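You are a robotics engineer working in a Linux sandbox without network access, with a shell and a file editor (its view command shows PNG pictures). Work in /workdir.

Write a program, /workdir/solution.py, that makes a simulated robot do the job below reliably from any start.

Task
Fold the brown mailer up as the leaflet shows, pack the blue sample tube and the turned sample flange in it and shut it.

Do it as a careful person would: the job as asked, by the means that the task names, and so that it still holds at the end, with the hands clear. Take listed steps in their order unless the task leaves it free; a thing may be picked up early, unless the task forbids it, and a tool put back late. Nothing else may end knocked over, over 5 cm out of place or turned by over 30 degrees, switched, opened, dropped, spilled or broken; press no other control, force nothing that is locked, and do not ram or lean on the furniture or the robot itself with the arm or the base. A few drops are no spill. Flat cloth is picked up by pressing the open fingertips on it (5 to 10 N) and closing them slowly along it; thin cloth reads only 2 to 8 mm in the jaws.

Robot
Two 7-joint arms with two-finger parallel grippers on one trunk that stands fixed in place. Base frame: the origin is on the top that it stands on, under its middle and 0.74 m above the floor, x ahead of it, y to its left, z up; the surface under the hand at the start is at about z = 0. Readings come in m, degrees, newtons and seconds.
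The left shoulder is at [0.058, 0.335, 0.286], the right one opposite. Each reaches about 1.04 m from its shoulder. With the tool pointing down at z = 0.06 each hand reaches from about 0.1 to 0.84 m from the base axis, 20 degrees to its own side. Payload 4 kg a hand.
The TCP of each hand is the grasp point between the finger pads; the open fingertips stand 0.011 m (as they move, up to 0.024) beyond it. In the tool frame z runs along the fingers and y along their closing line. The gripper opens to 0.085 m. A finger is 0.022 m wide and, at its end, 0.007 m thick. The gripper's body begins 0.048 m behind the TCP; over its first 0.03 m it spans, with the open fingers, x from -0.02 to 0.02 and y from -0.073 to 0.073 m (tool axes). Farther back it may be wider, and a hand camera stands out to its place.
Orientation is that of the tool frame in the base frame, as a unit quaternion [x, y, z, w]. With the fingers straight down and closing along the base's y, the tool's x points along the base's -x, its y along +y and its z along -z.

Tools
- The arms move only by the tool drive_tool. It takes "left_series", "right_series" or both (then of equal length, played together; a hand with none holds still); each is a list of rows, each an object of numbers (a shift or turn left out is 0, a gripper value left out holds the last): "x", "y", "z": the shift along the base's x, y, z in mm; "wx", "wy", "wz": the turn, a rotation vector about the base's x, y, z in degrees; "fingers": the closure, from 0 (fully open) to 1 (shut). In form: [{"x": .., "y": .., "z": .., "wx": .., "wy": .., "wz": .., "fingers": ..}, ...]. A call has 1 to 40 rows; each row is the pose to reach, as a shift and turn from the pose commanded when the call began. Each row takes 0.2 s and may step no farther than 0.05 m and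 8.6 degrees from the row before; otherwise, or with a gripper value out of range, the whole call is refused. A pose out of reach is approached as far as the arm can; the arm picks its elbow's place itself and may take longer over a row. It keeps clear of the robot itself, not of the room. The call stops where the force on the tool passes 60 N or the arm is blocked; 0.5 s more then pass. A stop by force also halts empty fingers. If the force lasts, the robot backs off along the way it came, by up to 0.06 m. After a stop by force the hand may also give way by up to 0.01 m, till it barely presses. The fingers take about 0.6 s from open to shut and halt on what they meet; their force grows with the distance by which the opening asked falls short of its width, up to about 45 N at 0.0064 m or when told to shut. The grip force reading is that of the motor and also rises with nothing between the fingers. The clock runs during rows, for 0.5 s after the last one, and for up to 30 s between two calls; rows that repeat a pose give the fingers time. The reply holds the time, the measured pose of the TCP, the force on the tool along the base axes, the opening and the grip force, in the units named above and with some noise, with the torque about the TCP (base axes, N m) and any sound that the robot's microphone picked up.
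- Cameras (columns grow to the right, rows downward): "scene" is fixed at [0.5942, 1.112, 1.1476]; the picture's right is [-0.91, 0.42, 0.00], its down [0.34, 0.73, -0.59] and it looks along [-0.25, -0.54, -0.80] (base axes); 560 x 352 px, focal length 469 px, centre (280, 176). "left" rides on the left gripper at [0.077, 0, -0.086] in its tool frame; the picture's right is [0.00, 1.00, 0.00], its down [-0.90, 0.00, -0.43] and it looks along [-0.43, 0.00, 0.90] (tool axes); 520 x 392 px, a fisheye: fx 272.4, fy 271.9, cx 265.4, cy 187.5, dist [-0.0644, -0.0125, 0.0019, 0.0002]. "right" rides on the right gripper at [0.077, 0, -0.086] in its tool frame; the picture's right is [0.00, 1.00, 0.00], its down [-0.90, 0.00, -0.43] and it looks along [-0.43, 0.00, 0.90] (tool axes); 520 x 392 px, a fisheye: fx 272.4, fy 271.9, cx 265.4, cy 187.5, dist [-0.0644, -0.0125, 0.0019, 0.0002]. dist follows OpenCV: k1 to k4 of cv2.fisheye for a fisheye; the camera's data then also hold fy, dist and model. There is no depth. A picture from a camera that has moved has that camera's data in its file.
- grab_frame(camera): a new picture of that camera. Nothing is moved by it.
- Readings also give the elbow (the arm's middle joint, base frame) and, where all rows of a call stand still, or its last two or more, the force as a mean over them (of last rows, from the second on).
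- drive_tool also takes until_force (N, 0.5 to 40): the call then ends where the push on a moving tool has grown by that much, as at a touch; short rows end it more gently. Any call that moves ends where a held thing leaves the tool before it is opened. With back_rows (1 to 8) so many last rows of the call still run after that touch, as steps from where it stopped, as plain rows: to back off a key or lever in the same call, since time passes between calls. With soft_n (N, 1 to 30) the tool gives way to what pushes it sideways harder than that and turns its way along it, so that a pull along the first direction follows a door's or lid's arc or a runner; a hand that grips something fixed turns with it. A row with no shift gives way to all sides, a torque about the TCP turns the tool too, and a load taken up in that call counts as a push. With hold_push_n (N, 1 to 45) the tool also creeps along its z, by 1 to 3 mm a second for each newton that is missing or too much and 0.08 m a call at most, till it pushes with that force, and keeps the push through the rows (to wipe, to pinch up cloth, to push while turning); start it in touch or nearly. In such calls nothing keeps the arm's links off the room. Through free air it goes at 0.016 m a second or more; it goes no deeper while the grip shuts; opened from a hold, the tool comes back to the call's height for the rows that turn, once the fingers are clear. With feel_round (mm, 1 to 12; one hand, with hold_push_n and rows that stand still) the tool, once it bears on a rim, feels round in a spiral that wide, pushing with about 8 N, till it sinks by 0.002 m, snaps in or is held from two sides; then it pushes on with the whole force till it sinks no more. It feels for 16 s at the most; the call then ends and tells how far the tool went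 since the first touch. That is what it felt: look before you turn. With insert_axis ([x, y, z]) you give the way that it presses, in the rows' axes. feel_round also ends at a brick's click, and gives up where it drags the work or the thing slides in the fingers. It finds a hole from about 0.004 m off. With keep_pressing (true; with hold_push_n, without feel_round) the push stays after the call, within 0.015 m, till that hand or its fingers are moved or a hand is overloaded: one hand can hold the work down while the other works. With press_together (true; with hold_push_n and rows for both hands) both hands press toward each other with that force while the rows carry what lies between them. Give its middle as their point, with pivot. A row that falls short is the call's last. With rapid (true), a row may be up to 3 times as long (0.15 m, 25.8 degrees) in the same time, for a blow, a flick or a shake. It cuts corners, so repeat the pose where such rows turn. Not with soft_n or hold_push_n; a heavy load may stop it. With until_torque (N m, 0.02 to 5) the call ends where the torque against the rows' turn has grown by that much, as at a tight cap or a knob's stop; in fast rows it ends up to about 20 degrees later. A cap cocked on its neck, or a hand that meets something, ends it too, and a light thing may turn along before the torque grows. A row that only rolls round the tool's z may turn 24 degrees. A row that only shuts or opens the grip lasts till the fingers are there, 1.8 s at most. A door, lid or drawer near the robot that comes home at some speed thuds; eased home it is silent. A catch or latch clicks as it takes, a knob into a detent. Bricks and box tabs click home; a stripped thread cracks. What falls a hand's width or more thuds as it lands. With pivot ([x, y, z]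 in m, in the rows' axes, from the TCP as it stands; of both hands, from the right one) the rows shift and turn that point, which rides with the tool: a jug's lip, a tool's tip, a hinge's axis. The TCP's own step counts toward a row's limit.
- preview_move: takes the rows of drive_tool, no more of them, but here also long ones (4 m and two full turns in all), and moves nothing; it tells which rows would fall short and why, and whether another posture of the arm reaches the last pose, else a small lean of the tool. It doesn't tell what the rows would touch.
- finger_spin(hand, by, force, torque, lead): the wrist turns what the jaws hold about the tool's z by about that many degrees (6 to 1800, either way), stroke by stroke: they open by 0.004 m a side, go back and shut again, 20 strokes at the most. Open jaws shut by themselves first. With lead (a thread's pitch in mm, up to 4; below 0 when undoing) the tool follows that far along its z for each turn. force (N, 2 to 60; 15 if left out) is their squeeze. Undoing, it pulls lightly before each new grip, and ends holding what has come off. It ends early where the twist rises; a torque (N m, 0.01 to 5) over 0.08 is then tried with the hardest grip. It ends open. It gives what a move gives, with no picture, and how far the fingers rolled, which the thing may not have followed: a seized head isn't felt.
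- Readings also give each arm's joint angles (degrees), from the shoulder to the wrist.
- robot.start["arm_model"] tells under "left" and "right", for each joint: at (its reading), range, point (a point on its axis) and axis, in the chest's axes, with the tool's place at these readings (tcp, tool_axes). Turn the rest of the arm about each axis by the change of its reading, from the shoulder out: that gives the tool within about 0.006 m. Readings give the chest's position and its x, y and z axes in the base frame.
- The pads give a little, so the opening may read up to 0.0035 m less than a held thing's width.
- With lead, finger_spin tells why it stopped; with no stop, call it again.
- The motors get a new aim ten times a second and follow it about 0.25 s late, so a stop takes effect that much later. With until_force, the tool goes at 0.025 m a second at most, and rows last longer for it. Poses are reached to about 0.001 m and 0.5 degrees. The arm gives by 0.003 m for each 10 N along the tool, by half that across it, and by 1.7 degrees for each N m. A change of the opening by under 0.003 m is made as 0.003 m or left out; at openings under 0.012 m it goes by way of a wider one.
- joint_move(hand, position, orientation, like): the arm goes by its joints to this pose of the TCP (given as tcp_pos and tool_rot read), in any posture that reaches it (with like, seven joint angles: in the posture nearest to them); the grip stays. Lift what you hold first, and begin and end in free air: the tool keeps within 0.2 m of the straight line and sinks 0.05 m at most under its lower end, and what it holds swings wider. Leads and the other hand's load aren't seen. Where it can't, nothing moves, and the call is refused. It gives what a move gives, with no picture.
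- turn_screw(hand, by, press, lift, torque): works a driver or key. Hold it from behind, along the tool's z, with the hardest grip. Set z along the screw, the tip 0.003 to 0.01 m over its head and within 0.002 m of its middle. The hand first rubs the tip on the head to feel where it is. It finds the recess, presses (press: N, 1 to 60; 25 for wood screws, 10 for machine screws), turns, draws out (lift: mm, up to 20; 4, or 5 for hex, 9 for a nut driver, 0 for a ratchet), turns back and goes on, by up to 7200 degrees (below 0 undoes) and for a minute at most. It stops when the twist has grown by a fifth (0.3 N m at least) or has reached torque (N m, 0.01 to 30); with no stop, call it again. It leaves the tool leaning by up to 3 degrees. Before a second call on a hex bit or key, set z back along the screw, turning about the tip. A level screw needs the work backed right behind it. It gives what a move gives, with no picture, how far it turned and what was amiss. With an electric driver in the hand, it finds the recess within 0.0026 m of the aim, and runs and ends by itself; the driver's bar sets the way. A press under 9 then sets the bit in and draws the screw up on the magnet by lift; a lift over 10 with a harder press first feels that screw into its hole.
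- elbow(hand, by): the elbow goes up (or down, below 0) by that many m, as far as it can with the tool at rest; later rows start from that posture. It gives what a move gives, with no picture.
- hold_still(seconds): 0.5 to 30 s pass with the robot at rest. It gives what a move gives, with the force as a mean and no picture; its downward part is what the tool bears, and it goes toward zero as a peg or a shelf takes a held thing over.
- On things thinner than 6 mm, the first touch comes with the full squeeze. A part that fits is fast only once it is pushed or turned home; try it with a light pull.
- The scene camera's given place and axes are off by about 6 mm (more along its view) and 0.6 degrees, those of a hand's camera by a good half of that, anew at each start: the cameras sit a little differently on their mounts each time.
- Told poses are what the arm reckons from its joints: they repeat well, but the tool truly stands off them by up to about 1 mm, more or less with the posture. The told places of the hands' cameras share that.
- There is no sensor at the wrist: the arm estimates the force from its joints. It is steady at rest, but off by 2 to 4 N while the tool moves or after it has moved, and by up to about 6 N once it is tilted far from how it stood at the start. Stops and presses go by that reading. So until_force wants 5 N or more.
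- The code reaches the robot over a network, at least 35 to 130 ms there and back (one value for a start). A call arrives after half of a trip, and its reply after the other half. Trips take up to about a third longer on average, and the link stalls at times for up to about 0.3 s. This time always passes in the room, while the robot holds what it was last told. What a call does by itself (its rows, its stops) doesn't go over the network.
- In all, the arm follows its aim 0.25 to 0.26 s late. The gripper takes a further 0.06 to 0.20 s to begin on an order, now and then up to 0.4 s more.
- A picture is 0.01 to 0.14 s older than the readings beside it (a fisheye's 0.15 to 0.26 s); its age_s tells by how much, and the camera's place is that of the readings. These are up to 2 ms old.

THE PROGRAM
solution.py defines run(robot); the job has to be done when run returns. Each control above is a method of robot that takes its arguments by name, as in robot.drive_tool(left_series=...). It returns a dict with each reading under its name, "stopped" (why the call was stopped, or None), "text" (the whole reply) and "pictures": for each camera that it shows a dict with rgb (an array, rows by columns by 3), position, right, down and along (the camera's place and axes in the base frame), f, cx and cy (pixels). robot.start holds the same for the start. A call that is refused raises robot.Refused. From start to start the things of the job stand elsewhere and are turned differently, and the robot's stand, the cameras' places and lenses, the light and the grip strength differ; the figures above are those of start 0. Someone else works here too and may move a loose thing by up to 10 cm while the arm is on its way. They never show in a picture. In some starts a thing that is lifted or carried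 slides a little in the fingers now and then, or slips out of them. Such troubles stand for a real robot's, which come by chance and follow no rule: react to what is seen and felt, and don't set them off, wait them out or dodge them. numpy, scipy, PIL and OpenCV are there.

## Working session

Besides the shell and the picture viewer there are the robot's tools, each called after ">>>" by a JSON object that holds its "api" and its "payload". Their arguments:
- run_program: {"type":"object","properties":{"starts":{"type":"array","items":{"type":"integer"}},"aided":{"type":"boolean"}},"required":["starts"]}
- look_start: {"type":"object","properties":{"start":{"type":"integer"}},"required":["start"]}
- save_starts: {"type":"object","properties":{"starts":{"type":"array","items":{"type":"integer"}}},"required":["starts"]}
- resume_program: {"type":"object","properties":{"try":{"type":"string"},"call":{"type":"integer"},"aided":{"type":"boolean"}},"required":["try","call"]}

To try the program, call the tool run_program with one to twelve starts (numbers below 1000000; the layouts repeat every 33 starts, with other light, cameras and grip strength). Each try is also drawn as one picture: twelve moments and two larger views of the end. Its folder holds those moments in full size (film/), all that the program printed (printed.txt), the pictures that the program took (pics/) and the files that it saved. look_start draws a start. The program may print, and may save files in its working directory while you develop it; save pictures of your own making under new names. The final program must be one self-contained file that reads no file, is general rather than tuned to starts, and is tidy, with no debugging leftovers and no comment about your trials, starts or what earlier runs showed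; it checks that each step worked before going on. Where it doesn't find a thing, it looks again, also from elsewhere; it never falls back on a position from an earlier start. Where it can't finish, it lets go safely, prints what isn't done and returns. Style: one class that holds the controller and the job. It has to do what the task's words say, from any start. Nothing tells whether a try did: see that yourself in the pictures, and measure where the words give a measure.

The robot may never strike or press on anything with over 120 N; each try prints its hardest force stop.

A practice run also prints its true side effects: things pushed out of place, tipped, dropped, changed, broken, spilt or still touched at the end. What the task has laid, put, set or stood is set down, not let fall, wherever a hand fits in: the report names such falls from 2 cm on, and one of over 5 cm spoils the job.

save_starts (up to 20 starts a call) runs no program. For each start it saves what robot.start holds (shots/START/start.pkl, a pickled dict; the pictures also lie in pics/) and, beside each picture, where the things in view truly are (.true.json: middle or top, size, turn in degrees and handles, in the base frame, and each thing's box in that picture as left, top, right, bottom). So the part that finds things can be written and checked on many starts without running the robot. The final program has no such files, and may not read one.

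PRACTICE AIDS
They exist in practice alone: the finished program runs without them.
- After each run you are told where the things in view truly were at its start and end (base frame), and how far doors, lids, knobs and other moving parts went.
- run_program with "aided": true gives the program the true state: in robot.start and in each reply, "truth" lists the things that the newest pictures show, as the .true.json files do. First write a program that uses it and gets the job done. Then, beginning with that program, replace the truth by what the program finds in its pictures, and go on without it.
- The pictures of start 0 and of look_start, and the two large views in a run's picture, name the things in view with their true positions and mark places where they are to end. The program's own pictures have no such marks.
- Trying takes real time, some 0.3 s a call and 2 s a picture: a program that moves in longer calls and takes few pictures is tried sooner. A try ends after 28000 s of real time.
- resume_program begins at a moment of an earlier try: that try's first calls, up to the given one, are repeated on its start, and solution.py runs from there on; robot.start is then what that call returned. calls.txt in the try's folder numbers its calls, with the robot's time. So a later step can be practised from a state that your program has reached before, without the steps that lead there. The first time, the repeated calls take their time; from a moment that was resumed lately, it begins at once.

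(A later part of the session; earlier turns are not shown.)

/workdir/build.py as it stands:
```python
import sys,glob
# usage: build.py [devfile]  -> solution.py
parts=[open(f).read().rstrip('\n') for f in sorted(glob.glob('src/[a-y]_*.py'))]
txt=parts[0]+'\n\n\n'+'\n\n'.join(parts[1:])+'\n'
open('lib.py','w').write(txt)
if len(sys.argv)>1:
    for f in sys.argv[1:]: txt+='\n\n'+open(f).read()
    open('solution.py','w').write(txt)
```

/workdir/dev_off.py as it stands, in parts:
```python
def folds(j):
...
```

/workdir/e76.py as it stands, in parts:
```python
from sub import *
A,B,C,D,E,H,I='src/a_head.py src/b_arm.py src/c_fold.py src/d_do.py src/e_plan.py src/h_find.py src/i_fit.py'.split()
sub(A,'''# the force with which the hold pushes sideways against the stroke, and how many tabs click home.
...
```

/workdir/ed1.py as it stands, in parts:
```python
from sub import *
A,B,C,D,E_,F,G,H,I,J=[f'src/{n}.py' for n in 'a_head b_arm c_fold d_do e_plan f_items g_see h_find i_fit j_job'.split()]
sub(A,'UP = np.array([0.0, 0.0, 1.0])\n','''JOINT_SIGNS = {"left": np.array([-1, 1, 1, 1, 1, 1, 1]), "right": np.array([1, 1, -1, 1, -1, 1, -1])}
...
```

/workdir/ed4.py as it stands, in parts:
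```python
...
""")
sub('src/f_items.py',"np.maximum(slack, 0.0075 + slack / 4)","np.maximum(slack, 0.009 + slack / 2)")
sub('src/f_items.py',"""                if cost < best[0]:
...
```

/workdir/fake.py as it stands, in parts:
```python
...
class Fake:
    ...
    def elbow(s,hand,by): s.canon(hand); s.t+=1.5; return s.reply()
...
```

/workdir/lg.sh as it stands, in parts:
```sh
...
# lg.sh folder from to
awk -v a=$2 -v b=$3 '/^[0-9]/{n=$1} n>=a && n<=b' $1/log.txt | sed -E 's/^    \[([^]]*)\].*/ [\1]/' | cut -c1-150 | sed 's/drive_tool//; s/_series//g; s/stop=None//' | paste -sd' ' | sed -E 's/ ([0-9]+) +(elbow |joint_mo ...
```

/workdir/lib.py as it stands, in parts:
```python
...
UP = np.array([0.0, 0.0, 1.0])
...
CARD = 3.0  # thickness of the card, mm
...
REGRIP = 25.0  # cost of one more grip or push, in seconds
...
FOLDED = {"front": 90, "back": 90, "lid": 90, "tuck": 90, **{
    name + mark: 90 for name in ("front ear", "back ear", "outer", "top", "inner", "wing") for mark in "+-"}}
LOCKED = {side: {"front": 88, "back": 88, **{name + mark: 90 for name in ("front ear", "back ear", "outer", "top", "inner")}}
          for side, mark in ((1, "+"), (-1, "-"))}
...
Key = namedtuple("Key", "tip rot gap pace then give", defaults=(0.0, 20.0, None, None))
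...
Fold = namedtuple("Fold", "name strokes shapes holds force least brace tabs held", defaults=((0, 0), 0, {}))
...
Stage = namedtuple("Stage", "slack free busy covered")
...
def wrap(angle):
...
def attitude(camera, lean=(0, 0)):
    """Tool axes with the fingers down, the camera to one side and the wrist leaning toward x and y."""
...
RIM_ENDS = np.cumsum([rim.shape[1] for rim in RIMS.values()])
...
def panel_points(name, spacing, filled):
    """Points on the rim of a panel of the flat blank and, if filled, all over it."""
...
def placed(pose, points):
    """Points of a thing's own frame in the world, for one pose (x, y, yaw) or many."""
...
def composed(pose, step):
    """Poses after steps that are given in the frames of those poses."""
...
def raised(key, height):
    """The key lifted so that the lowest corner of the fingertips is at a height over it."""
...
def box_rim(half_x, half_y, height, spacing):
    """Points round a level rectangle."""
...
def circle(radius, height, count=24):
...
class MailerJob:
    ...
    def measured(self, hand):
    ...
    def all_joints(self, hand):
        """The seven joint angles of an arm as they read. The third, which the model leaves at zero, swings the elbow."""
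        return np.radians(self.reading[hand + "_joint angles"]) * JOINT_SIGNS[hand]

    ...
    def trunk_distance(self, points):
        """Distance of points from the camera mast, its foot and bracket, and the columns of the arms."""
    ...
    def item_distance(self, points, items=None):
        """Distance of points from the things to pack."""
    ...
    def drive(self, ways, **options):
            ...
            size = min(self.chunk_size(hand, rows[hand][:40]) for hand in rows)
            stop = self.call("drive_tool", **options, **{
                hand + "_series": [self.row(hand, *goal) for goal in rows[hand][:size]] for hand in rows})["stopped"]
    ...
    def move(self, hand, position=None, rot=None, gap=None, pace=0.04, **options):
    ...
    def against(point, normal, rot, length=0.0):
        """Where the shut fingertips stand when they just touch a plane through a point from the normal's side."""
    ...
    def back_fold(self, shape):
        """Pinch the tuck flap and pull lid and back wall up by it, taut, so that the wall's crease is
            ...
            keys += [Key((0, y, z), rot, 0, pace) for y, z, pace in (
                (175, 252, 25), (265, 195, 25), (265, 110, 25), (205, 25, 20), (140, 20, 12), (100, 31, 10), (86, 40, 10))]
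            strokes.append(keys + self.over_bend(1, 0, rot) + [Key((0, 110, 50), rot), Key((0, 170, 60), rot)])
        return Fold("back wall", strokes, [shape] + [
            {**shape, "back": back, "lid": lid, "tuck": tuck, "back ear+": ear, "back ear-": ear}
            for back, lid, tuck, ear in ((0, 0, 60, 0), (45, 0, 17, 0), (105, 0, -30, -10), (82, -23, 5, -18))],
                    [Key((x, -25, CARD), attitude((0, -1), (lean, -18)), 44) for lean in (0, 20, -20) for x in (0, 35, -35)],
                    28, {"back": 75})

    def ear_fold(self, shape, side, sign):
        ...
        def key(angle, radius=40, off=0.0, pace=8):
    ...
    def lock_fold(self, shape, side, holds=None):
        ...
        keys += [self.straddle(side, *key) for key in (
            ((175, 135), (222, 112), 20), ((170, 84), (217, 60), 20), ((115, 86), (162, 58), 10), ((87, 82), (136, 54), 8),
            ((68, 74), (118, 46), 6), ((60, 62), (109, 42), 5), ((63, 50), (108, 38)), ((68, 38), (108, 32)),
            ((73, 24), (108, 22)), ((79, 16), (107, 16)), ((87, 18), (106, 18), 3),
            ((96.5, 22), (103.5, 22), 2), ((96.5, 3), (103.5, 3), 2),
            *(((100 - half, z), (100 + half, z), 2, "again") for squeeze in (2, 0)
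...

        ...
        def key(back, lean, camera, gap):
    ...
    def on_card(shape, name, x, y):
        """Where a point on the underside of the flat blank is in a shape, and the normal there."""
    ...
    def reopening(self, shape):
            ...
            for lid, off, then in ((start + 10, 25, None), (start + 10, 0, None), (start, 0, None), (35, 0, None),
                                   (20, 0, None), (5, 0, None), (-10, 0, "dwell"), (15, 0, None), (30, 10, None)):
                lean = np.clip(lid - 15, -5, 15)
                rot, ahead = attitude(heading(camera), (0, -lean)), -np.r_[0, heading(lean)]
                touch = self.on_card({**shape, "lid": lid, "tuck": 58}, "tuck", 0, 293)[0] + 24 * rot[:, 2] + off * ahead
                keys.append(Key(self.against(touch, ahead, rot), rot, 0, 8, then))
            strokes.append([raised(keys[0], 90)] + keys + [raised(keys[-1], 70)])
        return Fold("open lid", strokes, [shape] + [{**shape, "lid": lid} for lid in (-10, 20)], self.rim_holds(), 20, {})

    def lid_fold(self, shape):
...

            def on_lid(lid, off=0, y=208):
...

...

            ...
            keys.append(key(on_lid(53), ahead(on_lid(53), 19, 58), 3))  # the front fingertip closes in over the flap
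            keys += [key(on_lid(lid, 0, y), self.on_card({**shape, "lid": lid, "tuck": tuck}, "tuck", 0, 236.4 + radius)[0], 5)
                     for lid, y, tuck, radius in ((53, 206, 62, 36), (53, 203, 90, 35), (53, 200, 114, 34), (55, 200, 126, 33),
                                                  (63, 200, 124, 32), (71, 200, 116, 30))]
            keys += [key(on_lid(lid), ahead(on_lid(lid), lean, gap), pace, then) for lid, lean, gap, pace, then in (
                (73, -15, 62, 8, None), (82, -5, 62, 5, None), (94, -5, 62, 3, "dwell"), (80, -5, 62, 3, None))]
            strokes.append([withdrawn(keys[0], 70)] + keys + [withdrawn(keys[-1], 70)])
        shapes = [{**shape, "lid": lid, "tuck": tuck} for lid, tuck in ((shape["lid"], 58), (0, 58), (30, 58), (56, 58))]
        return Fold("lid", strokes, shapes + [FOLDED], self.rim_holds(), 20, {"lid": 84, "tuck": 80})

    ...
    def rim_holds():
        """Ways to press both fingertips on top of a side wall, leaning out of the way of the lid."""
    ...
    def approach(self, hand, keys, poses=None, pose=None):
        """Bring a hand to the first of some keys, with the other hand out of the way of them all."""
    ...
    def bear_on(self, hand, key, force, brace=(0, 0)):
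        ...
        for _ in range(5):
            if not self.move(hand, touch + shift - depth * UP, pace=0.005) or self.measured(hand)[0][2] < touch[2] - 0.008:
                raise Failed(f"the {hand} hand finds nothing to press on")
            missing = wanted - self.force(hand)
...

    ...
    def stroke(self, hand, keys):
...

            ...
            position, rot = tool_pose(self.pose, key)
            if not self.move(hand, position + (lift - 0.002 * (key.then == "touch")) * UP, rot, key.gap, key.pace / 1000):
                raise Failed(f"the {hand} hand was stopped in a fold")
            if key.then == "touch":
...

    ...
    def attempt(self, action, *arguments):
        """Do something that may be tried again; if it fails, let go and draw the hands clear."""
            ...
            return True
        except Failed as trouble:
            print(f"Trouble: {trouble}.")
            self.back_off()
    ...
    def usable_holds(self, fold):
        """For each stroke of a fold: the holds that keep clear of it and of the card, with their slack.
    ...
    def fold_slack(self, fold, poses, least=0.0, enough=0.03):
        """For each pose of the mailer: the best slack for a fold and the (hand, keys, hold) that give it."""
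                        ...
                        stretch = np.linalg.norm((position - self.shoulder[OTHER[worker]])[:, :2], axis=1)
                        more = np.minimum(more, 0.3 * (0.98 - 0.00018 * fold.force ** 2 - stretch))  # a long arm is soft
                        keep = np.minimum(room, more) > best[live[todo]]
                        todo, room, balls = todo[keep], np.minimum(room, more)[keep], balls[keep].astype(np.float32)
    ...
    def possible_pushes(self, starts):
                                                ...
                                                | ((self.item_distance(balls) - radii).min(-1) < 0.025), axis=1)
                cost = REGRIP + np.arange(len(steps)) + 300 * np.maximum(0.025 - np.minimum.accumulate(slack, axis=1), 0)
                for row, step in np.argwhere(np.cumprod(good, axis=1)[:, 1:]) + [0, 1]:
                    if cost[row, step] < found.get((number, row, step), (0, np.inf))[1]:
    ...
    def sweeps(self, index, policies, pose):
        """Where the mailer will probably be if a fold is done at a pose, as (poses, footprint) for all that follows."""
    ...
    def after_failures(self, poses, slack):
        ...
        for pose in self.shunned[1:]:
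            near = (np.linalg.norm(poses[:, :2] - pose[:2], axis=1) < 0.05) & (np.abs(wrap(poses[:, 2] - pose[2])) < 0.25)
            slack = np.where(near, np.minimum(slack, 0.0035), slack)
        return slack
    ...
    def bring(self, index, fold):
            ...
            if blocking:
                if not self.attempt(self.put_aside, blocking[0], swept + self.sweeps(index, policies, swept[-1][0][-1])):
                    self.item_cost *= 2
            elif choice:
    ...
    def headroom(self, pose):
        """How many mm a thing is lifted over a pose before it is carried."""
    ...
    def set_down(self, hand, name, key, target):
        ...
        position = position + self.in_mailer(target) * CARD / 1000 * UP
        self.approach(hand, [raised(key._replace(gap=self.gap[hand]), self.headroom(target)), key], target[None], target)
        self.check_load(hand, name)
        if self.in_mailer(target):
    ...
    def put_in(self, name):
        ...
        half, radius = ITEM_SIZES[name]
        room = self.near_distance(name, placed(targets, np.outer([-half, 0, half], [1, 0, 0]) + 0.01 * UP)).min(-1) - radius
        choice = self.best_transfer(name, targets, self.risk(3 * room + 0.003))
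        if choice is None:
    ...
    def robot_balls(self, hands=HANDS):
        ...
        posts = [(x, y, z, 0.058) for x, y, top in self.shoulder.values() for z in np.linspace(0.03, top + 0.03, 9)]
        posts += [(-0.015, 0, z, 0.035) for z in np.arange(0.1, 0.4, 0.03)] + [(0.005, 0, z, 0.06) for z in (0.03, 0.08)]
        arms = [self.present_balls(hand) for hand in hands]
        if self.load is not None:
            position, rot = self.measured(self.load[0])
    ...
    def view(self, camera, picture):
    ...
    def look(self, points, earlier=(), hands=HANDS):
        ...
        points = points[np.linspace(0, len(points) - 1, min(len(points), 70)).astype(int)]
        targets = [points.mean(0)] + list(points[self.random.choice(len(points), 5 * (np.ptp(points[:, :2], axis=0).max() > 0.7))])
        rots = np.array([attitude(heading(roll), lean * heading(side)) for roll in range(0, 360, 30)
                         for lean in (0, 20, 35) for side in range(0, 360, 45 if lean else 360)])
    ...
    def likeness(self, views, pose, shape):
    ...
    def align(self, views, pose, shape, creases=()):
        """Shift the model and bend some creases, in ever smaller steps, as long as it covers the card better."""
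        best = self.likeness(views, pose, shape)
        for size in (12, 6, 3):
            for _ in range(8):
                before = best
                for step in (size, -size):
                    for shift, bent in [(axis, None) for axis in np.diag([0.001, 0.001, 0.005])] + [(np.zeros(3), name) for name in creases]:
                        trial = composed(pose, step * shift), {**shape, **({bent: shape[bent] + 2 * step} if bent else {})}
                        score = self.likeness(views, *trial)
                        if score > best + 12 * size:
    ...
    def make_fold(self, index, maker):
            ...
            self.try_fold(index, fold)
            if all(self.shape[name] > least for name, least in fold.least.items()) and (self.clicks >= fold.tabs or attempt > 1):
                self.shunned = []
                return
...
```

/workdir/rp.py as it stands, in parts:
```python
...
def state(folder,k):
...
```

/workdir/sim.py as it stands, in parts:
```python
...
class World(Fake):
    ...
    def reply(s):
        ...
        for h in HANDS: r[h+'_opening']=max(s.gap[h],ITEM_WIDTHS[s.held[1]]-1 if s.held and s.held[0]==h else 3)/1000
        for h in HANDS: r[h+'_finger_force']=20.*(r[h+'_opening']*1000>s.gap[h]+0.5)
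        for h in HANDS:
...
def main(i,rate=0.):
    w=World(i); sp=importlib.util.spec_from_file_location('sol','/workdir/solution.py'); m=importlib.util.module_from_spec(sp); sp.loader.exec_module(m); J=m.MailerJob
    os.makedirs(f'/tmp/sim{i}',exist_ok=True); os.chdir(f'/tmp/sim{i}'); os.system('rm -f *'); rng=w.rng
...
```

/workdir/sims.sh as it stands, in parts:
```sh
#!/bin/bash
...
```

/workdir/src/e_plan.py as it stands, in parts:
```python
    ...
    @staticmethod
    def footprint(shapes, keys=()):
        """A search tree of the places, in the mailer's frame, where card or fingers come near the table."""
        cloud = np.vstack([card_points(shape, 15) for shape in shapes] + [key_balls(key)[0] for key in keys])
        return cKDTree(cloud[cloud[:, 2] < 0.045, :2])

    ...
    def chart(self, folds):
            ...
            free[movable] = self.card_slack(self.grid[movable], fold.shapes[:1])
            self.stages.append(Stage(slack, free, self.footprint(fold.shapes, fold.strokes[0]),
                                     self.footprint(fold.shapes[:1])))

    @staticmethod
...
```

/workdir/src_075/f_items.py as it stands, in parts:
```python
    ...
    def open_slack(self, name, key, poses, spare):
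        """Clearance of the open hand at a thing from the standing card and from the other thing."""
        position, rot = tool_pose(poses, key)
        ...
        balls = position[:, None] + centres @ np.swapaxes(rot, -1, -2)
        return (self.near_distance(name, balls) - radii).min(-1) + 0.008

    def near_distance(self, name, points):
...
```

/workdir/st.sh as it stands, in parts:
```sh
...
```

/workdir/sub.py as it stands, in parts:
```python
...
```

```bash
cd /workdir; export OMP_NUM_THREADS=1; cat > e77.py <<'E'
from sub import *
E,F='src/e_plan.py','src/f_items.py'
sub(E,'''    def footprint(shapes, keys=()):
        """A search tree of the places, in the mailer's frame, where card or fingers come near the table."""''',
'''    def footprint(shapes, keys=(), height=0.045):
        """A search tree of the places, in the mailer's frame, where card or fingers come below some height."""''')
sub(E,'cloud[cloud[:, 2] < 0.045, :2]','cloud[cloud[:, 2] < height, :2]')
sub(E,'''            self.stages.append(Stage(slack, free, self.footprint(fold.shapes, fold.strokes[0]),
                                     self.footprint(fold.shapes[:1])))
''','''            busy = self.footprint(fold.shapes, fold.strokes[0])
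            if fold is folds[-1]:  # the things to pack must not lie under the open lid
                busy = self.footprint(fold.shapes, height=1.0)
            self.stages.append(Stage(slack, free, busy, self.footprint(fold.shapes[:1])))
''')
sub(F,'''        """Clearance of the open hand at a thing from the standing card and from the other thing."""''',
'''        """Clearance of the open hand, at a thing and above it, from the standing card and from the other thing."""''')
sub(F,'''        return (self.near_distance(name, balls) - radii).min(-1) + 0.008
''','''        balls = balls + np.array([0.0, 0.035, 0.07])[:, None, None, None] * UP
        return (self.near_distance(name, balls) - radii).min((0, -1)) + 0.008
''')
E
python e77.py; awk '$2>="t860" && $2<="t900" && length($2)==4' /tmp/sim26/steps.txt | grep -v "^[0-9]* t[0-9]*       " | cut -c1-130; awk '/^[0-9]/{t=substr($3,2)+0} t>872 && t<890' /tmp/sim26/log.txt | grep -v "^    \[" | cut -c1-110 | paste -sd' ' | sed -E 's/ ([0-9]+) (drive|joint|hold)/\n\1 \2/g' | tr -s ' ' | sed 's/drive_tool//; s/_series//g; s/stop=None//' | cut -c1-170;  awk '/^[0-9]/{t=substr($3,2)+0} t>880 && t<896' /tmp/sim29/log.txt | grep -v "^    \[" | cut -c1-110 | paste -sd' ' | sed -E 's/ ([0-9]+) (drive|joint|hold)/\n\1 \2/g' | tr -s ' ' | sed 's/drive_tool//; s/_series//g; s/stop=None//' | cut -c1-170
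```

```text
545 t870   at -1,1,0 o+=43 t+=11 i+=13 | err 0,0,0  sh0.95 v101-104
545 t870 INNER WALL+ left [ 0.408 -0.197  1.748] slack 0.023 k 242,-2,122 hold -65,-60,34 -100,0,0 0,3,-100
546  t873.5753450425526 [('right', 15)]  r tip -65,-62,99 z0,3,-100 F0,0,0 op44.0 ff0 q39,35,43,105,-29,54,-63
547 joint_move t875.4636294454077 [] 
548 joint_move t877.3572261311539 [] 
550  t878.5572261311539 [('right', 2)]  r tip -65,-60,34 z0,3,-100 F0,0,0 op44.0 ff0 q11,37,0,107,0,38,-90
551  t879.3572261311539 [('right', 1)]  r tip -65,-60,34 z0,3,-100 F0,0,0 op44.0 ff0 q11,37,0,107,0,38,-90
552  t880.9572261311539 [('right', 5)]  r tip -65,-60,34 z0,3,-100 F0,0,0 op3.0 ff20 q11,37,0,107,0,38,-90
553  t881.9572261311539 [('right', 2)]  r tip -65,-60,29 z0,3,-100 F0,0,0 op3.0 ff20 q11,38,0,107,0,37,-90
554  t883.5572261311539 [('left', 5)]  l tip 242,-2,122 z-42,0,-91 F0,0,0 op3.0 ff20 q26,20,-2,126,-47,26,3 r tip -65,-60,29 z0,3,-100 F0,0,0 op3.0 ff20 q11,38,0,107,0,37
556  t885.157226131154 [('left', 4)]  l tip 237,-2,28 z-50,0,-87 F0,0,0 op3.0 ff20 q-12,39,-45,132,-191,0,162 r tip -65,-60,29 z0,3,-100 F0,0,0 op3.0 ff20 q11,38,0,107,0,
557  t886.5572261311539 [('left', 4)]  l tip 183,-2,26 z-50,0,-87 F0,0,0 op3.0 ff20 q7,44,-36,126,-197,5,157 r tip -65,-60,29 z0,3,-100 F0,0,0 op3.0 ff20 q11,38,0,107,0,3
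558  t887.9572261311539 [('left', 4)]  l tip 157,-2,36 z-47,0,-88 F0,0,0 op3.0 ff20 q15,41,-29,121,-200,-1,155 r tip -65,-60,29 z0,3,-100 F0,0,0 op3.0 ff20 q11,38,0,107,0
559  t889.3572261311539 [('left', 4)]  l tip 136,-2,49 z-37,0,-93 F0,0,0 op3.0 ff20 q32,37,-14,113,-201,-15,148 r tip -65,-60,29 z0,3,-100 F0,0,0 op3.0 ff20 q11,38,0,107,
551 hold_still t884.4973708433007 []  r tip -40,-60,29 z0,3,-100 F0,0,0 op3.0 ff20 q20,38,0,105,-1,38,-110
552  t886.0973708433007 [('left', 5)]  l tip 100,-2,70 z0,0,-100 F0,0,0 op3.0 ff20 q71,45,42,93,-35,56,-17 r tip -40,-60,29 z0,3,-100 F0,0,0 op3.0 ff20 q20,38,0,105,-1,38
553  t887.0973708433007 [('left', 2)]  l tip 100,-2,120 z0,0,-100 F0,0,0 op3.0 ff20 q72,41,45,90,-31,63,-19 r tip -40,-60,29 z0,3,-100 F0,0,0 op3.0 ff20 q20,38,0,105,-1,3
554  t888.0973708433007 [('right', 2)]  r tip -44,-62,29 z0,3,-100 F0,0,0 op44.0 ff0 q20,39,0,105,-1,38,-110
555  t889.4973708433007 [('right', 4)]  r tip -44,-64,94 z0,3,-100 F0,0,0 op44.0 ff0 q20,32,0,102,-1,48,-110
556  t892.0973708433007 [('right', 10)]  r tip -125,16,256 z57,2,-82 F0,0,0 op85.0 ff0 q-11,12,8,113,-36,72,-119
558  t894.2973708433008 [('left', 7)]  l tip 72,140,249 z-38,-40,-84 F0,0,0 op85.0 ff0 q195,-2,126,126,35,26,-101
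```

```bash
cd /workdir; export OMP_NUM_THREADS=1; python - <<'E'
from sub import *
sub('sim.py',"20.*(r[h+'_opening']*1000>s.gap[h]+0.5)","20.*(r[h+'_opening']*1000>s.gap[h]+0.5 and (bool(s.held) or s.job is not None and s.job.holder==h))")
sub('sim.py',"'/workdir/solution.py'","os.environ.get('SOL','/workdir/solution.py')")
E
python build.py dev.py xr.py xw.py; cp solution.py /tmp/sol_a.py; SOL=/tmp/sol_a.py nohup bash sims.sh 0 27 5 25 9 8 12 22 28 21 23 > /tmp/sims_a.txt 2>&1 &
cd /workdir; sed -n 60,320p src/a_head.py; awk 'length>120{print FILENAME": "FNR": "length}' src/*.py
```

```text
def mirrored(points):
    return [(-x, y) for x, y in reversed(points)]


def blank_panels():
    """name: (parent, point on the crease, crease axis, outline on the flat blank)."""
    notch = [(10 * np.cos(a), -121.5 + 10 * np.sin(a)) for a in np.linspace(np.pi, 0, 5)]
    tuck = [(86.5, 236.4), (86.5, 271), (85, 278), (81.5, 284.5), (74.5, 290), (65, 292.5)]
    panels = {
        "floor": (None, (0, 0), (1, 0), [(-103.2, -59), (103.2, -59), (103.2, 59), (-103.2, 59)]),
        "front": ("floor", (0, -59), (-1, 0),
                  [(-100, -59), (-100, -121.5)] + notch + [(100, -121.5), (100, -59)]),
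        "back": ("floor", (0, 59), (1, 0), [(-100, 59), (100, 59), (100, 122), (-100, 122)]),
        "lid": ("back", (0, 122), (1, 0), [(-92, 122), (92, 122), (92, 236.4), (-92, 236.4)]),
        "tuck": ("lid", (0, 236.4), (1, 0), tuck + mirrored(tuck)),
    }
    ear = [(100, 61.7), (150.5, 61.7), (154.5, 65.5), (154.5, 103), (129.5, 117.3), (100, 119)]
    tab = [(233, 19), (235, 20), (235, 41), (233, 42), (233, 53), (173.1, 55.2)]
    inner = [(x, -y) for x, y in reversed(tab)] + tab
    wing = [(92, 124), (100, 125.5), (109.5, 129.7), (118, 136), (128.5, 147), (137, 158), (145.3, 172),
            (145.3, 210.5), (92, 229.5)]
    for side, mark in ((1, "+"), (-1, "-")):
        for name, parent, crease, outline in (
                ("front ear", "front", 100, [(x, -y) for x, y in reversed(ear)]),
                ("back ear", "back", 100, ear),
                ("outer", "floor", 103.2, [(103.2, -59), (166.3, -59), (166.3, 59), (103.2, 59)]),
                ("top", "outer" + mark, 166.3, [(166.3, -55.2), (173.1, -55.2), (173.1, 55.2), (166.3, 55.2)]),
                ("inner", "top" + mark, 173.1, inner),
                ("wing", "lid", 92, wing)):
            panels[name + mark] = (parent, (side * crease, 0), (0, -side),
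                                   outline if side > 0 else mirrored(outline))
    return {name: (parent, np.array([*point, CARD / 2]), np.array([*axis, 0.0]), np.array(outline, float))
            for name, (parent, point, axis, outline) in panels.items()}


PANELS = blank_panels()


def unit(vector):
    vector = np.asarray(vector, float)
    return vector / np.linalg.norm(vector, axis=-1, keepdims=True)


def turn(axis, degrees):
    return Rotation.from_rotvec(np.asarray(axis, float) * np.radians(degrees)).as_matrix()


def spin(angle, first=0, second=1):
    """Rotation matrices that turn one coordinate axis toward another by angles in radians."""
    angle = np.asarray(angle, float)
    rot = np.zeros(angle.shape + (3, 3)) + np.eye(3)
    rot[..., first, first] = rot[..., second, second] = np.cos(angle)
    rot[..., second, first] = np.sin(angle)
    rot[..., first, second] = -np.sin(angle)
    return rot


def wrap(angle):
    return (angle + np.pi) % (2 * np.pi) - np.pi


def heading(degrees):
    return np.array([np.cos(np.radians(degrees)), np.sin(np.radians(degrees))])


def attitude(camera, lean=(0, 0)):
    """Tool axes with the fingers down, the camera to one side and the wrist leaning toward x and y."""
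    along = -unit([*np.tan(np.radians(lean)), 1.0])
    side = np.array([*camera, 0.0])
    side = unit(side - along * (side @ along))
    return np.column_stack([side, np.cross(along, side), along])


def tip_reach(gap):
    """How far the fingertips stand beyond the TCP at a gap, both in mm."""
    return np.sqrt(57.5 ** 2 - (np.asarray(gap) / 2 - 5.7) ** 2) - 33.0


def panel_frames(shape):
    """Rotation and shift that take each panel from the flat blank to a shape (crease angles by name)."""
    frames = {None: (np.eye(3), np.zeros(3))}
    for name, (parent, point, axis, _) in PANELS.items():
        rot, shift = frames[parent]
        bend = turn(axis, shape.get(name, 0.0))
        frames[name] = (rot @ bend, shift + rot @ (point - bend @ point))
    return frames


def rim_points(outline, spacing):
    """Evenly spaced points round an outline, and its outward normals there."""
    points, normals = [], []
    for start, end in zip(outline, np.roll(outline, -1, axis=0)):
        count = max(1, round(np.linalg.norm(end - start) / spacing))
        points.append(start + np.outer((np.arange(count) + 0.5) / count, end - start))
        normals.append(np.tile(unit([end[1] - start[1], start[0] - end[0]]), (count, 1)))
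    return np.vstack(points), np.vstack(normals)


RIMS = {name: np.array([np.pad(rim_points(panel[3], 5)[0], ((0, 0), (0, 1)), constant_values=height) for height in (0, CARD)])
        for name, panel in PANELS.items()}  # points round each panel on its two faces
RIM_ENDS = np.cumsum([rim.shape[1] for rim in RIMS.values()])
RIM_NEXT, RIM_LAST = (np.concatenate([np.roll(part, shift) for part in np.split(np.arange(RIM_ENDS[-1]), RIM_ENDS[:-1])])
                      for shift in (-1, 1))
RIM_NORMALS = np.vstack([rim_points(panel[3], 5)[1] for panel in PANELS.values()])
RIM_SMOOTH = (RIM_NORMALS[RIM_NEXT] * RIM_NORMALS[RIM_LAST]).sum(-1) > 0.8


@cache
def panel_points(name, spacing, filled):
    """Points on the rim of a panel of the flat blank and, if filled, all over it."""
    outline = PANELS[name][3]
    flat = np.vstack([outline, rim_points(outline, spacing)[0]])
    if filled:
        low, high = outline.min(0), outline.max(0)
        grid = np.mgrid[low[0]:high[0]:spacing, low[1]:high[1]:spacing].reshape(2, -1).T
        contour = outline.astype(np.float32)
        flat = np.vstack([flat] + [p for p in grid if cv2.pointPolygonTest(contour, tuple(p), False) > 0])
    return np.column_stack([flat, np.full(len(flat), CARD / 2)])


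def card_points(shape, spacing, filled=True):
    """Points on the mailer in a shape, in its own frame, in metres."""
    frames = panel_frames(shape)
    cloud = np.vstack([panel_points(name, spacing, filled) @ frames[name][0].T + frames[name][1] for name in PANELS])
    return cloud[np.unique(np.round(cloud / (0.6 * spacing)), axis=0, return_index=True)[1]] / 1000


def hand_balls(gap):
    """Spheres that cover a hand: centres in the tool frame and radii, in metres."""
    tip = float(tip_reach(gap))
    balls = [(0, side * y, z, r) for side in (1, -1) for y, z, r in (
        (gap / 2 + 4, tip - 10, 11), (gap / 2 + 7, tip - 29, 14), (gap / 2 + 14, tip - 49, 19),
        (42 + gap / 8, -62, 21))]
    balls += [(0, 0, -80, 36), (0, 0, -115, 42), (0, 0, -160, 44), (0, 0, -210, 45), (0, 0, -260, 46),
              (0, 0, -309, 56), (76, 0, -102, 27), (52, 24, -176, 28), (52, -24, -176, 28)]
    balls = np.array(balls) / 1000
    return balls[:, :3], balls[:, 3]


def placed(pose, points):
    """Points of a thing's own frame in the world, for one pose (x, y, yaw) or many."""
    pose = np.asarray(pose, float)
    return points @ np.swapaxes(spin(pose[..., 2]), -1, -2) + (pose * [1, 1, 0])[..., None, :]


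def local(pose, points):
    """World points in the frame of a thing at a pose (x, y, yaw)."""
    return (points - np.array([pose[0], pose[1], 0.0])) @ spin(pose[2])


def tool_pose(pose, key):
    """TCP position and tool axes in the world for a key, with the mailer at one pose or many."""
    tcp = (np.asarray(key.tip, float) - key.rot[:, 2] * tip_reach(key.gap)) / 1000
    return placed(pose, tcp[None])[..., 0, :], spin(np.asarray(pose)[..., 2]) @ key.rot


def ball_gap(first, first_radii, second, second_radii):
    """Least distance between two sets of spheres."""
    square = ((first ** 2).sum(-1)[..., :, None] + (second ** 2).sum(-1)[..., None, :]
              - 2 * first @ np.swapaxes(second, -1, -2))
    return (np.sqrt(np.maximum(square, 0)) - first_radii[:, None] - second_radii).min((-1, -2))


def duration(turns):
    """Roughly the seconds that an arm needs for turns of its six joints."""
    return (np.abs(turns) * [2.2, 2.2, 2.2, 1.7, 1.7, 1.7]).max(-1)


def composed(pose, step):
    """Poses after steps that are given in the frames of those poses."""
    cos, sin = np.cos(pose[..., 2]), np.sin(pose[..., 2])
    return pose + np.stack([cos * step[..., 0] - sin * step[..., 1], sin * step[..., 0] + cos * step[..., 1],
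                            step[..., 2] + 0 * cos], axis=-1)


def apart(first, second):
    """Roughly how far the mailer's parts are moved from one pose to another."""
    return np.linalg.norm(np.r_[first[:2] - second[:2], 0.15 * wrap(first[2] - second[2])])


def between(first, second, spacing=0.012):
    """Poses of the mailer on the straight way from one pose to another."""
    step = np.r_[second[:2] - first[:2], wrap(second[2] - first[2])]
    return first + np.outer(np.linspace(0, 1, 2 + int(np.linalg.norm(step * [1, 1, 0.25]) / spacing)), step)


def key_balls(key):
    """The spheres of a hand at a key, in the mailer's frame."""
    position, rot = tool_pose(np.zeros(3), key)
    centres, radii = hand_balls(key.gap)
    return position + centres @ rot.T, radii


def raised(key, height):
    """The key lifted so that the lowest corner of the fingertips is at a height over it."""
    return key._replace(tip=np.asarray(key.tip) + (height + 11 * abs(key.rot[2, 0])) * UP)


def withdrawn(key, distance):
    """The key drawn back along the fingers."""
    return key._replace(tip=np.asarray(key.tip) - distance * key.rot[:, 2], pace=20.0, then=None)


def told_place(picture):
    """Position and axes (right, down, along) of a picture's camera."""
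    return np.array(picture["position"], float), np.column_stack([picture[axis] for axis in ("right", "down", "along")])


def project(picture, points):
    """Pixel positions of world points in a picture."""
    x, y, z = np.moveaxis((points - picture["position"]) @ picture["axes"], -1, 0)
    radius = np.hypot(x, y) + 1e-9
    angle = np.minimum(np.arctan2(radius, z), 1.4)
    if picture.get("model") == "fisheye":
        spread = angle * np.polyval([*picture["dist"][::-1], 1], angle ** 2)
    else:
        spread = np.tan(angle)
    return np.stack([picture["cx"] + picture["f"] * spread * x / radius,
                     picture["cy"] + picture.get("fy", picture["f"]) * spread * y / radius], axis=-1)


def rays(picture, stride):
    """Directions, in the camera's axes, of the middles of square blocks of pixels."""
    rows, columns = np.indices(np.array(picture["rgb"].shape[:2]) // stride) * stride + (stride - 1) / 2
    x, y = (columns - picture["cx"]) / picture["f"], (rows - picture["cy"]) / picture.get("fy", picture["f"])
    if picture.get("model") != "fisheye":
        return unit(np.dstack([x, y, np.ones_like(x)]))
    spread, angles = np.hypot(x, y) + 1e-9, np.linspace(0, 1.45, 60)
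    angle = np.interp(spread, angles * np.polyval([*picture["dist"][::-1], 1], angles ** 2), angles)
    return np.dstack([np.sin(angle) * x / spread, np.sin(angle) * y / spread, np.cos(angle)])


def hidden(origin, directions, centres, radii):
    """Which rays from an origin meet any of some spheres that do not hold the origin."""
    offsets = centres - origin[..., None, :]
    square = (offsets ** 2).sum(-1) - radii ** 2
    return (directions @ np.swapaxes(offsets, -1, -2) > np.sqrt(np.where(square > 0, square, np.inf))[..., None, :]).any(-1)


def sampled(image, pixels):
    """Values of an image between its pixels, zero outside it."""
    return ndimage.map_coordinates(image, np.moveaxis(pixels[..., ::-1], -1, 0), order=1)


def lattice(spans, steps):
    """All combinations of evenly spaced numbers, each from minus to plus its span."""
    axes = [np.arange(-int(span / step), int(span / step) + 1) * step for span, step in zip(spans, steps)]
    return np.stack(np.meshgrid(*axes, indexing="ij"), axis=-1).reshape(-1, len(axes))


def box_rim(half_x, half_y, height, spacing):
    """Points round a level rectangle."""
    flat = rim_points(np.array([(-1, -1), (1, -1), (1, 1), (-1, 1)]) * [half_x, half_y], spacing)[0]
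    return np.column_stack([flat, np.full(len(flat), height)])


def circle(radius, height, count=24):
    return np.array([(*(radius * heading(angle)), height) for angle in np.arange(count) * 360 / count])
src/a_head.py: 37: 125
src/a_head.py: 159: 126
src/a_head.py: 162: 121
src/a_head.py: 297: 124
src/b_arm.py: 62: 121
src/c_fold.py: 91: 123
src/c_fold.py: 96: 125
src/c_fold.py: 171: 123
src/c_fold.py: 182: 123
src/c_fold.py: 259: 121
src/c_fold.py: 262: 122
src/c_fold.py: 284: 127
src/c_fold.py: 285: 127
src/c_fold.py: 290: 121
src/d_do.py: 34: 123
src/d_do.py: 65: 122
src/e_plan.py: 19: 128
src/e_plan.py: 84: 121
src/e_plan.py: 277: 121
src/e_plan.py: 348: 122
src/e_plan.py: 389: 121
src/f_items.py: 107: 121
src/f_items.py: 129: 123
src/f_items.py: 159: 124
src/g_see.py: 6: 121
src/g_see.py: 26: 123
src/g_see.py: 65: 131
src/g_see.py: 72: 121
src/g_see.py: 165: 131
src/g_see.py: 169: 136
src/h_find.py: 36: 125
src/h_find.py: 110: 125
src/i_fit.py: 62: 141
src/i_fit.py: 63: 123
src/i_fit.py: 81: 129
src/i_fit.py: 95: 130
src/j_job.py: 26: 129
```

```bash
cd /workdir; cp lib.py /tmp/lib_before.py; cat > e78.py <<'E'
from sub import *
A,B,C,D,E,F,G,H,I,J=['src/'+n+'.py' for n in 'a_head b_arm c_fold d_do e_plan f_items g_see h_find i_fit j_job'.split()]
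def br(f,a,n):
    """break the line at the | in a"""
    x,y=a.split('¦'); sub(f,x+y,x.rstrip()+'\n'+' '*n+y)
br(A,'LOCKED = {side: {"front": 88, "back": 88, ¦**{name',17)
br(A,'constant_values=height) ¦for height in (0, CARD)])',24)
sub(A,'''RIM_NEXT, RIM_LAST = (np.concatenate([np.roll(part, shift) for part in np.split(np.arange(RIM_ENDS[-1]), RIM_ENDS[:-1])])
                      for shift in (-1, 1))
''','''RIM_PARTS = np.split(np.arange(RIM_ENDS[-1]), RIM_ENDS[:-1])
RIM_NEXT, RIM_LAST = (np.concatenate([np.roll(part, shift) for part in RIM_PARTS]) for shift in (-1, 1))
''')
sub(A,'''    return (directions @ np.swapaxes(offsets, -1, -2) > np.sqrt(np.where(square > 0, square, np.inf))[..., None, :]).any(-1)
''','''    tangent = np.sqrt(np.where(square > 0, square, np.inf))
    return (directions @ np.swapaxes(offsets, -1, -2) > tangent[..., None, :]).any(-1)
''')
sub(B,'as they read. The third, which the model leaves at zero, swings the elbow."""','as they read. The third, zero in the model, swings the elbow."""')
sub(C,'''            for back, lid, tuck, ear in ((0, 0, 60, 0), (45, 0, 17, 0), (105, 0, -30, -10), (82, -23, 5, -18))],
                    [Key((x, -25, CARD), attitude((0, -1), (lean, -18)), 44) for lean in (0, 20, -20) for x in (0, 35, -35)],
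                    28, {"back": 75})
''','''            for back, lid, tuck, ear in ((0, 0, 60, 0), (45, 0, 17, 0), (105, 0, -30, -10), (82, -23, 5, -18))]
        holds = [Key((x, -25, CARD), attitude((0, -1), (lean, -18)), 44) for lean in (0, 20, -20) for x in (0, 35, -35)]
        return Fold("back wall", strokes, shapes, holds, 28, {"back": 75})
''')
sub(C,'        return Fold("back wall", strokes, [shape] + [\n','        shapes = [shape] + [\n')
sub(C,'''                (175, 252, 25), (265, 195, 25), (265, 110, 25), (205, 25, 20), (140, 20, 12), (100, 31, 10), (86, 40, 10))]''',
'''                (175, 252, 25), (265, 195, 25), (265, 110, 25), (205, 25, 20), (140, 20, 12), (100, 31, 10),
                (86, 40, 10))]''')
sub(C,'''            ((175, 135), (222, 112), 20), ((170, 84), (217, 60), 20), ((115, 86), (162, 58), 10), ((87, 82), (136, 54), 8),
            ((68, 74), (118, 46), 6), ((60, 62), (109, 42), 5), ((63, 50), (108, 38)), ((68, 38), (108, 32)),
            ((73, 24), (108, 22)), ((79, 16), (107, 16)), ((87, 18), (106, 18), 3),
''','''            ((175, 135), (222, 112), 20), ((170, 84), (217, 60), 20), ((115, 86), (162, 58), 10),
            ((87, 82), (136, 54), 8), ((68, 74), (118, 46), 6), ((60, 62), (109, 42), 5), ((63, 50), (108, 38)),
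            ((68, 38), (108, 32)), ((73, 24), (108, 22)), ((79, 16), (107, 16)), ((87, 18), (106, 18), 3),
''')
br(C,'(90, 75, 20), (50, 40, 55))), ¦{**shape, **LOCKED[side]}]',18)
sub(C,'''                                   (20, 0, None), (5, 0, None), (-10, 0, "dwell"), (15, 0, None), (30, 10, None)):
''','''                                   (20, 0, None), (5, 0, None), (-10, 0, "dwell"), (15, 0, None), (30, 10, None)):
''')
sub(C,'''                touch = self.on_card({**shape, "lid": lid, "tuck": 58}, "tuck", 0, 293)[0] + 24 * rot[:, 2] + off * ahead
                keys.append(Key(self.against(touch, ahead, rot), rot, 0, 8, then))
''','''                edge = self.on_card({**shape, "lid": lid, "tuck": 58}, "tuck", 0, 293)[0]
                keys.append(Key(self.against(edge + 24 * rot[:, 2] + off * ahead, ahead, rot), rot, 0, 8, then))
''')
sub(C,'''        return Fold("open lid", strokes, [shape] + [{**shape, "lid": lid} for lid in (-10, 20)], self.rim_holds(), 20, {})
''','''        shapes = [shape] + [{**shape, "lid": lid} for lid in (-10, 20)]
        return Fold("open lid", strokes, shapes, self.rim_holds(), 20, {})
''')
sub(C,'''            keys += [key(on_lid(lid, 0, y), self.on_card({**shape, "lid": lid, "tuck": tuck}, "tuck", 0, 236.4 + radius)[0], 5)
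                     for lid, y, tuck, radius in ((53, 206, 62, 36), (53, 203, 90, 35), (53, 200, 114, 34), (55, 200, 126, 33),
                                                  (63, 200, 124, 32), (71, 200, 116, 30))]
''','''            for lid, y, tuck, radius in ((53, 206, 62, 36), (53, 203, 90, 35), (53, 200, 114, 34), (55, 200, 126, 33),
                                         (63, 200, 124, 32), (71, 200, 116, 30)):
                on_tuck = self.on_card({**shape, "lid": lid, "tuck": tuck}, "tuck", 0, 236.4 + radius)[0]
                keys.append(key(on_lid(lid, 0, y), on_tuck, 5))
''')
sub(C,'''        shapes = [{**shape, "lid": lid, "tuck": tuck} for lid, tuck in ((shape["lid"], 58), (0, 58), (30, 58), (56, 58))]
''','''        shapes = [{**shape, "lid": lid, "tuck": 58} for lid in (shape["lid"], 0, 30, 56)]
''')
sub(D,'''            if not self.move(hand, touch + shift - depth * UP, pace=0.005) or self.measured(hand)[0][2] < touch[2] - 0.008:
''','''            moved = self.move(hand, touch + shift - depth * UP, pace=0.005)
            if not moved or self.measured(hand)[0][2] < touch[2] - 0.008:
''')
sub(D,'''            if not self.move(hand, position + (lift - 0.002 * (key.then == "touch")) * UP, rot, key.gap, key.pace / 1000):
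''','''            goal = position + (lift - 0.002 * (key.then == "touch")) * UP
            if not self.move(hand, goal, rot, key.gap, key.pace / 1000):
''')
br(E,'lists.append([(hold, clear + 0.01) for hold, clear in zip(fold.holds, np.minimum(room, gaps)) ¦if clear > 0.002])',30)
sub(E,'''                        more = np.minimum(more, 0.3 * (0.98 - 0.00018 * fold.force ** 2 - stretch))  # a long arm is soft
''','''                        firm = 0.98 - 0.00018 * fold.force ** 2  # a longer arm is too soft for the force
                        more = np.minimum(more, 0.3 * (firm - stretch))
''')
sub(E,'''                cost = REGRIP + np.arange(len(steps)) + 300 * np.maximum(0.025 - np.minimum.accumulate(slack, axis=1), 0)
''','''                tight = np.maximum(0.025 - np.minimum.accumulate(slack, axis=1), 0)
                cost = REGRIP + np.arange(len(steps)) + 300 * tight
''')
br(E,'near = (np.linalg.norm(poses[:, :2] - pose[:2], axis=1) < 0.05) ¦& (np.abs(wrap(poses[:, 2] - pose[2])) < 0.25)',20)
sub(E,'near = (np.linalg.norm(poses[:, :2] - pose[:2], axis=1) < 0.05)\n','near = ((np.linalg.norm(poses[:, :2] - pose[:2], axis=1) < 0.05)\n')
sub(E,'pose[2])) < 0.25)\n','pose[2])) < 0.25))\n')
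sub(E,'''                if not self.attempt(self.put_aside, blocking[0], swept + self.sweeps(index, policies, swept[-1][0][-1])):
''','''                swept += self.sweeps(index, policies, swept[-1][0][-1])
                if not self.attempt(self.put_aside, blocking[0], swept):
''')
sub(F,'''        self.approach(hand, [raised(key._replace(gap=self.gap[hand]), self.headroom(target)), key], target[None], target)
''','''        above = raised(key._replace(gap=self.gap[hand]), self.headroom(target))
        self.approach(hand, [above, key], target[None], target)
''')
br(F,'self.trunk_distance(middles) - 0.03, ¦self.item_distance(middles, others) - 0.03]) - reach',34)
sub(F,'''        room = self.near_distance(name, placed(targets, np.outer([-half, 0, half], [1, 0, 0]) + 0.01 * UP)).min(-1) - radius
''','''        core = np.outer([-half, 0, half], [1, 0, 0]) + 0.01 * UP
        room = self.near_distance(name, placed(targets, core)).min(-1) - radius
''')
sub(G,'''        posts += [(-0.015, 0, z, 0.035) for z in np.arange(0.1, 0.4, 0.03)] + [(0.005, 0, z, 0.06) for z in (0.03, 0.08)]
''','''        posts += [(-0.015, 0, z, 0.035) for z in np.arange(0.1, 0.4, 0.03)]
        posts += [(0.005, 0, z, 0.06) for z in (0.03, 0.08)]
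''')
br(G,'view["rgb"].shape[1::-1]) > 0.9 ¦for part in (seen, over_mat))',26)
sub(G,'''        targets = [points.mean(0)] + list(points[self.random.choice(len(points), 5 * (np.ptp(points[:, :2], axis=0).max() > 0.7))])
''','''        scattered = np.ptp(points[:, :2], axis=0).max() > 0.7
        targets = [points.mean(0), *points[self.random.choice(len(points), 5 * scattered)]]
''')
br(G,'places = np.vstack([target - distance * gaze for target in targets ¦for distance in',32)
br(G,'("ground", box_rim(0.054, 0.008, 0.017, 0.005), -0.7), ¦("ground", box_rim(0.062',24)
br(G,'("ground", circle(0.024, 0.012), -0.5), ¦("ground", np.vstack',24)
br(H,'< grain * view["f"]) ¦for view in views], axis=0)',23)
br(H,'panel_points(name, 15, False) @ frames[name][0].T + frames[name][1] ¦for name in creases]) / 1000), views)',20)
sub(I,'''        best = self.likeness(views, pose, shape)
''','''        best = self.likeness(views, pose, shape)
        moves = [(axis, None) for axis in np.diag([0.001, 0.001, 0.005])] + [(np.zeros(3), name) for name in creases]
''')
sub(I,'''                    for shift, bent in [(axis, None) for axis in np.diag([0.001, 0.001, 0.005])] + [(np.zeros(3), name) for name in creases]:
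                        trial = composed(pose, step * shift), {**shape, **({bent: shape[bent] + 2 * step} if bent else {})}
''','''                    for shift, name in moves:
                        trial = composed(pose, step * shift), {**shape, name: shape[name] + 2 * step} if name else shape
''')
br(I,'[shape[name] for name in spreads], *self.mounts.values(), ¦np.zeros(2 * len(views))])',32)
br(I,'* normal).sum(-1) ¦+ mounts[view["camera"]][6] - edge',16)
sub(J,'''            if all(self.shape[name] > least for name, least in fold.least.items()) and (self.clicks >= fold.tabs or attempt > 1):
''','''            stays = all(self.shape[name] > least for name, least in fold.least.items())
            if stays and (self.clicks >= fold.tabs or attempt > 1):
''')
sub(J,'''        except Failed as trouble:
            print(f"Giving up''','''        except Exception as trouble:  # whatever went wrong, the hands let go
            print(f"Giving up''')
E
python e78.py; awk 'length>120{print FILENAME": "FNR": "length}' src/*.py; python build.py; python -m pyflakes lib.py 2>&1 | head; cat > unused.py <<'E'
import ast,re
t=open('lib.py').read(); T=ast.parse(t)
names=[n.name for n in ast.walk(T) if isinstance(n,(ast.FunctionDef,ast.ClassDef))]+[x.id for n in T.body if isinstance(n,ast.Assign) for y in n.targets for x in ast.walk(y) if isinstance(x,ast.Name)]+re.findall(r'self\.(\w+) =',t)
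print([n for n in set(names) if len(re.findall(r'\b'+n+r'\b',t))<2])
E
python unused.py; cat /tmp/sims_a.txt
```

```text
python3.13: No module named pyflakes
['MailerJob', 'run', '__init__']
```

```bash
cd /workdir; for i in $(seq 56); do [ -s /tmp/sims_a.txt ] && grep -q RESULT /tmp/sims_a.txt && break; sleep 10; done; sleep 1; cat /tmp/sims_a.txt
```

```text
(no output)
```

```bash
cd /workdir; for i in $(seq 30); do grep -q RESULT /tmp/sims_a.txt && break; sleep 5; done; sleep 1; cat /tmp/sims_a.txt
```

```text
RESULT 27 t1232 cpu110 rss 361 [] {} ['35,-2,0', '-24,24,0']
RESULT 5 t1375 cpu115 rss 371 [] {} ['28,0,0', '-25,30,0']
    7 t9    noroute right 1,-10,117,36,76,-134 436,52,50,46 -> -126,16,92,-20,101,0 612,155,33,84
    9 t13    noroute right 1,-10,117,36,76,-134 167,52,50,46 -> -139,15,93,-26,96,-11 407,207,33,80
RESULT 25 t1278 cpu89 rss 381 [] {} ['-30,-3,0', '20,-36,0']
RESULT 9 t1348 cpu94 rss 362 [] {} ['28,-1,0', '-34,-26,0']
RESULT 8 t1291 cpu126 rss 362 [] {} ['26,2,0', '-26,32,0']
RESULT 12 t1238 cpu110 rss 371 [] {} ['27,0,0', '-30,-28,0']
RESULT 22 t1343 cpu110 rss 371 [] {} ['26,-4,0', '-26,28,0']
RESULT 28 t1416 cpu144 rss 371 [] {} ['-33,1,0', '26,-12,0']
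    7 t11    noroute right 32,40,50,8,58,-145 303,49,39,107 -> -111,2,107,-12,104,69 561,60,31,69
    170 t253 TROUBLE no hand can lead the mailer on None
    355 t392 TROUBLE the mailer cannot be brought to where its back wall can be folded None
RESULT 21 t1304 cpu120 rss 362 [] {} ['28,-2,0', '-25,-23,0']
    115 t175    noroute left -70,33,119,0,28,-70 75,74,13,48,96 -> 35,40,100,0,39,35 235,90,14,133,153
RESULT 23 t1590 cpu180 rss 363 [] {} ['28,-1,0', '-25,-31,0']
```

```bash
cd /workdir; bash st.sh /tmp/sim28 130 190 150; bash st.sh /tmp/sim28 345 385 150
```

```text
139 t208   at -1,3,1  | err 0,0,0  sh0.99 v35-37
139 t208 HANDLE right [ 0.302  0.351 -2.951] slack 0.015 k 0,310,30 hold 0,166,3 -84,-48,-26 22,13,-97
170 t253   at 0,4,0 tuck=35 | err 0,0,0  sh0.98 v40-43
170 t253 lead [ 0.302  0.347 -2.948] 0
170 t253 TROUBLE no hand can lead the mailer on None
176 t261   at 0,0,0  | err 0,0,0  sh0.98 v44-46
176 t261 lead [ 0.302  0.347 -2.948] 1
176 t261 TROUBLE no hand can lead the mailer on None
182 t265   at 0,0,0  | err 0,0,0  sh0.98 v47-49
182 t265 lead [ 0.302  0.347 -2.948] 2
182 t265 TROUBLE no hand can lead the mailer on None
188 t269   at 0,0,0  | err 0,0,0  sh0.98 v50-52
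188 t269 lead [ 0.302  0.347 -2.948] 3
188 t269 TROUBLE no hand can lead the mailer on None
349 t388   at 0,0,0  | err 0,0,0  sh0.98 v122-124
349 t388 lead [ 0.302  0.347 -2.948] 27
349 t388 TROUBLE no hand can lead the mailer on None
355 t392   at 0,0,0  | err 0,0,0  sh0.98 v125-127
355 t392 TROUBLE the mailer cannot be brought to where its back wall can be folded None
363 t400   at 0,0,0  | err 0,0,0  sh0.96 v128-131
363 t400 BACK WALL right [ 0.302  0.347 -2.948] slack 0.012 k 0,282,69 hold 0,-25,3 0,-95,-31 0,31,-95
```

```bash
cd /workdir; export OMP_NUM_THREADS=1; mkdir -p /tmp/x_start28; cp /tmp/sim28/view04[4-9].pkl /tmp/sim28/view13[0-3].pkl /tmp/x_start28/; cat > t54.py <<'E'
from rp import *
for k in (44,47,132):
    j=state('/tmp/x_start28',k); f=j.back_fold(j.shape); print({a:round(b,1) for a,b in j.shape.items() if b},[[round(c,3) for _,c in l] for l in j.usable_holds(f)],j.fold_slack(f,j.pose[None],-0.012)[0])
flat=dict.fromkeys(FOLDED,0.)
for front in (70,80,85,88,90,92,95,98,102,110):
    f=j.back_fold({**flat,'front':front,'tuck':32,'front ear+':-20,'front ear-':-20}); print(front,[round(c,3) for _,c in j.usable_holds(f)[0]])
E
python t54.py; grep -h -B1 " BACK WALL" runs/0{69,70,75}_start*/steps.txt | grep " at " | wc -l; grep -h -A40 " FRONT WALL" runs/0{69,70,75}_start*/steps.txt | grep -E " at .* f=[0-9]+ .*\|" | sed -E 's/.* f=([0-9]+) .*\|.*/\1/' | sort -n | paste -sd' '
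```

```text
{'front': np.float64(93.4), 'tuck': np.float64(35.0), 'front ear+': np.float64(-18.4), 'front ear-': np.float64(-20.1)} [[], []] [-0.012]
{'front': np.float64(93.4), 'tuck': np.float64(35.0), 'front ear+': np.float64(-18.3), 'front ear-': np.float64(-20.2)} [[], []] [-0.012]
{'front': np.float64(93.3), 'tuck': np.float64(35.3), 'front ear+': np.float64(-18.2), 'front ear-': np.float64(-19.8)} [[np.float64(0.012)], [np.float64(0.012)]] [0.012]
70 [np.float64(0.022), np.float64(0.022), np.float64(0.022), np.float64(0.019), np.float64(0.019), np.float64(0.019), np.float64(0.019), np.float64(0.019), np.float64(0.019)]
80 [np.float64(0.022), np.float64(0.022), np.float64(0.022), np.float64(0.017), np.float64(0.019), np.float64(0.017), np.float64(0.017), np.float64(0.017), np.float64(0.019)]
85 [np.float64(0.022), np.float64(0.022), np.float64(0.022)]
88 [np.float64(0.02), np.float64(0.02), np.float64(0.02)]
90 [np.float64(0.018), np.float64(0.018), np.float64(0.018)]
92 [np.float64(0.014), np.float64(0.014), np.float64(0.014)]
95 []
98 []
102 []
110 []
26
16 16 18 85 86 86 86 87 87 87 87 87 88 88 88 88 88 88 89 89 89 89 89 89 89 90
```

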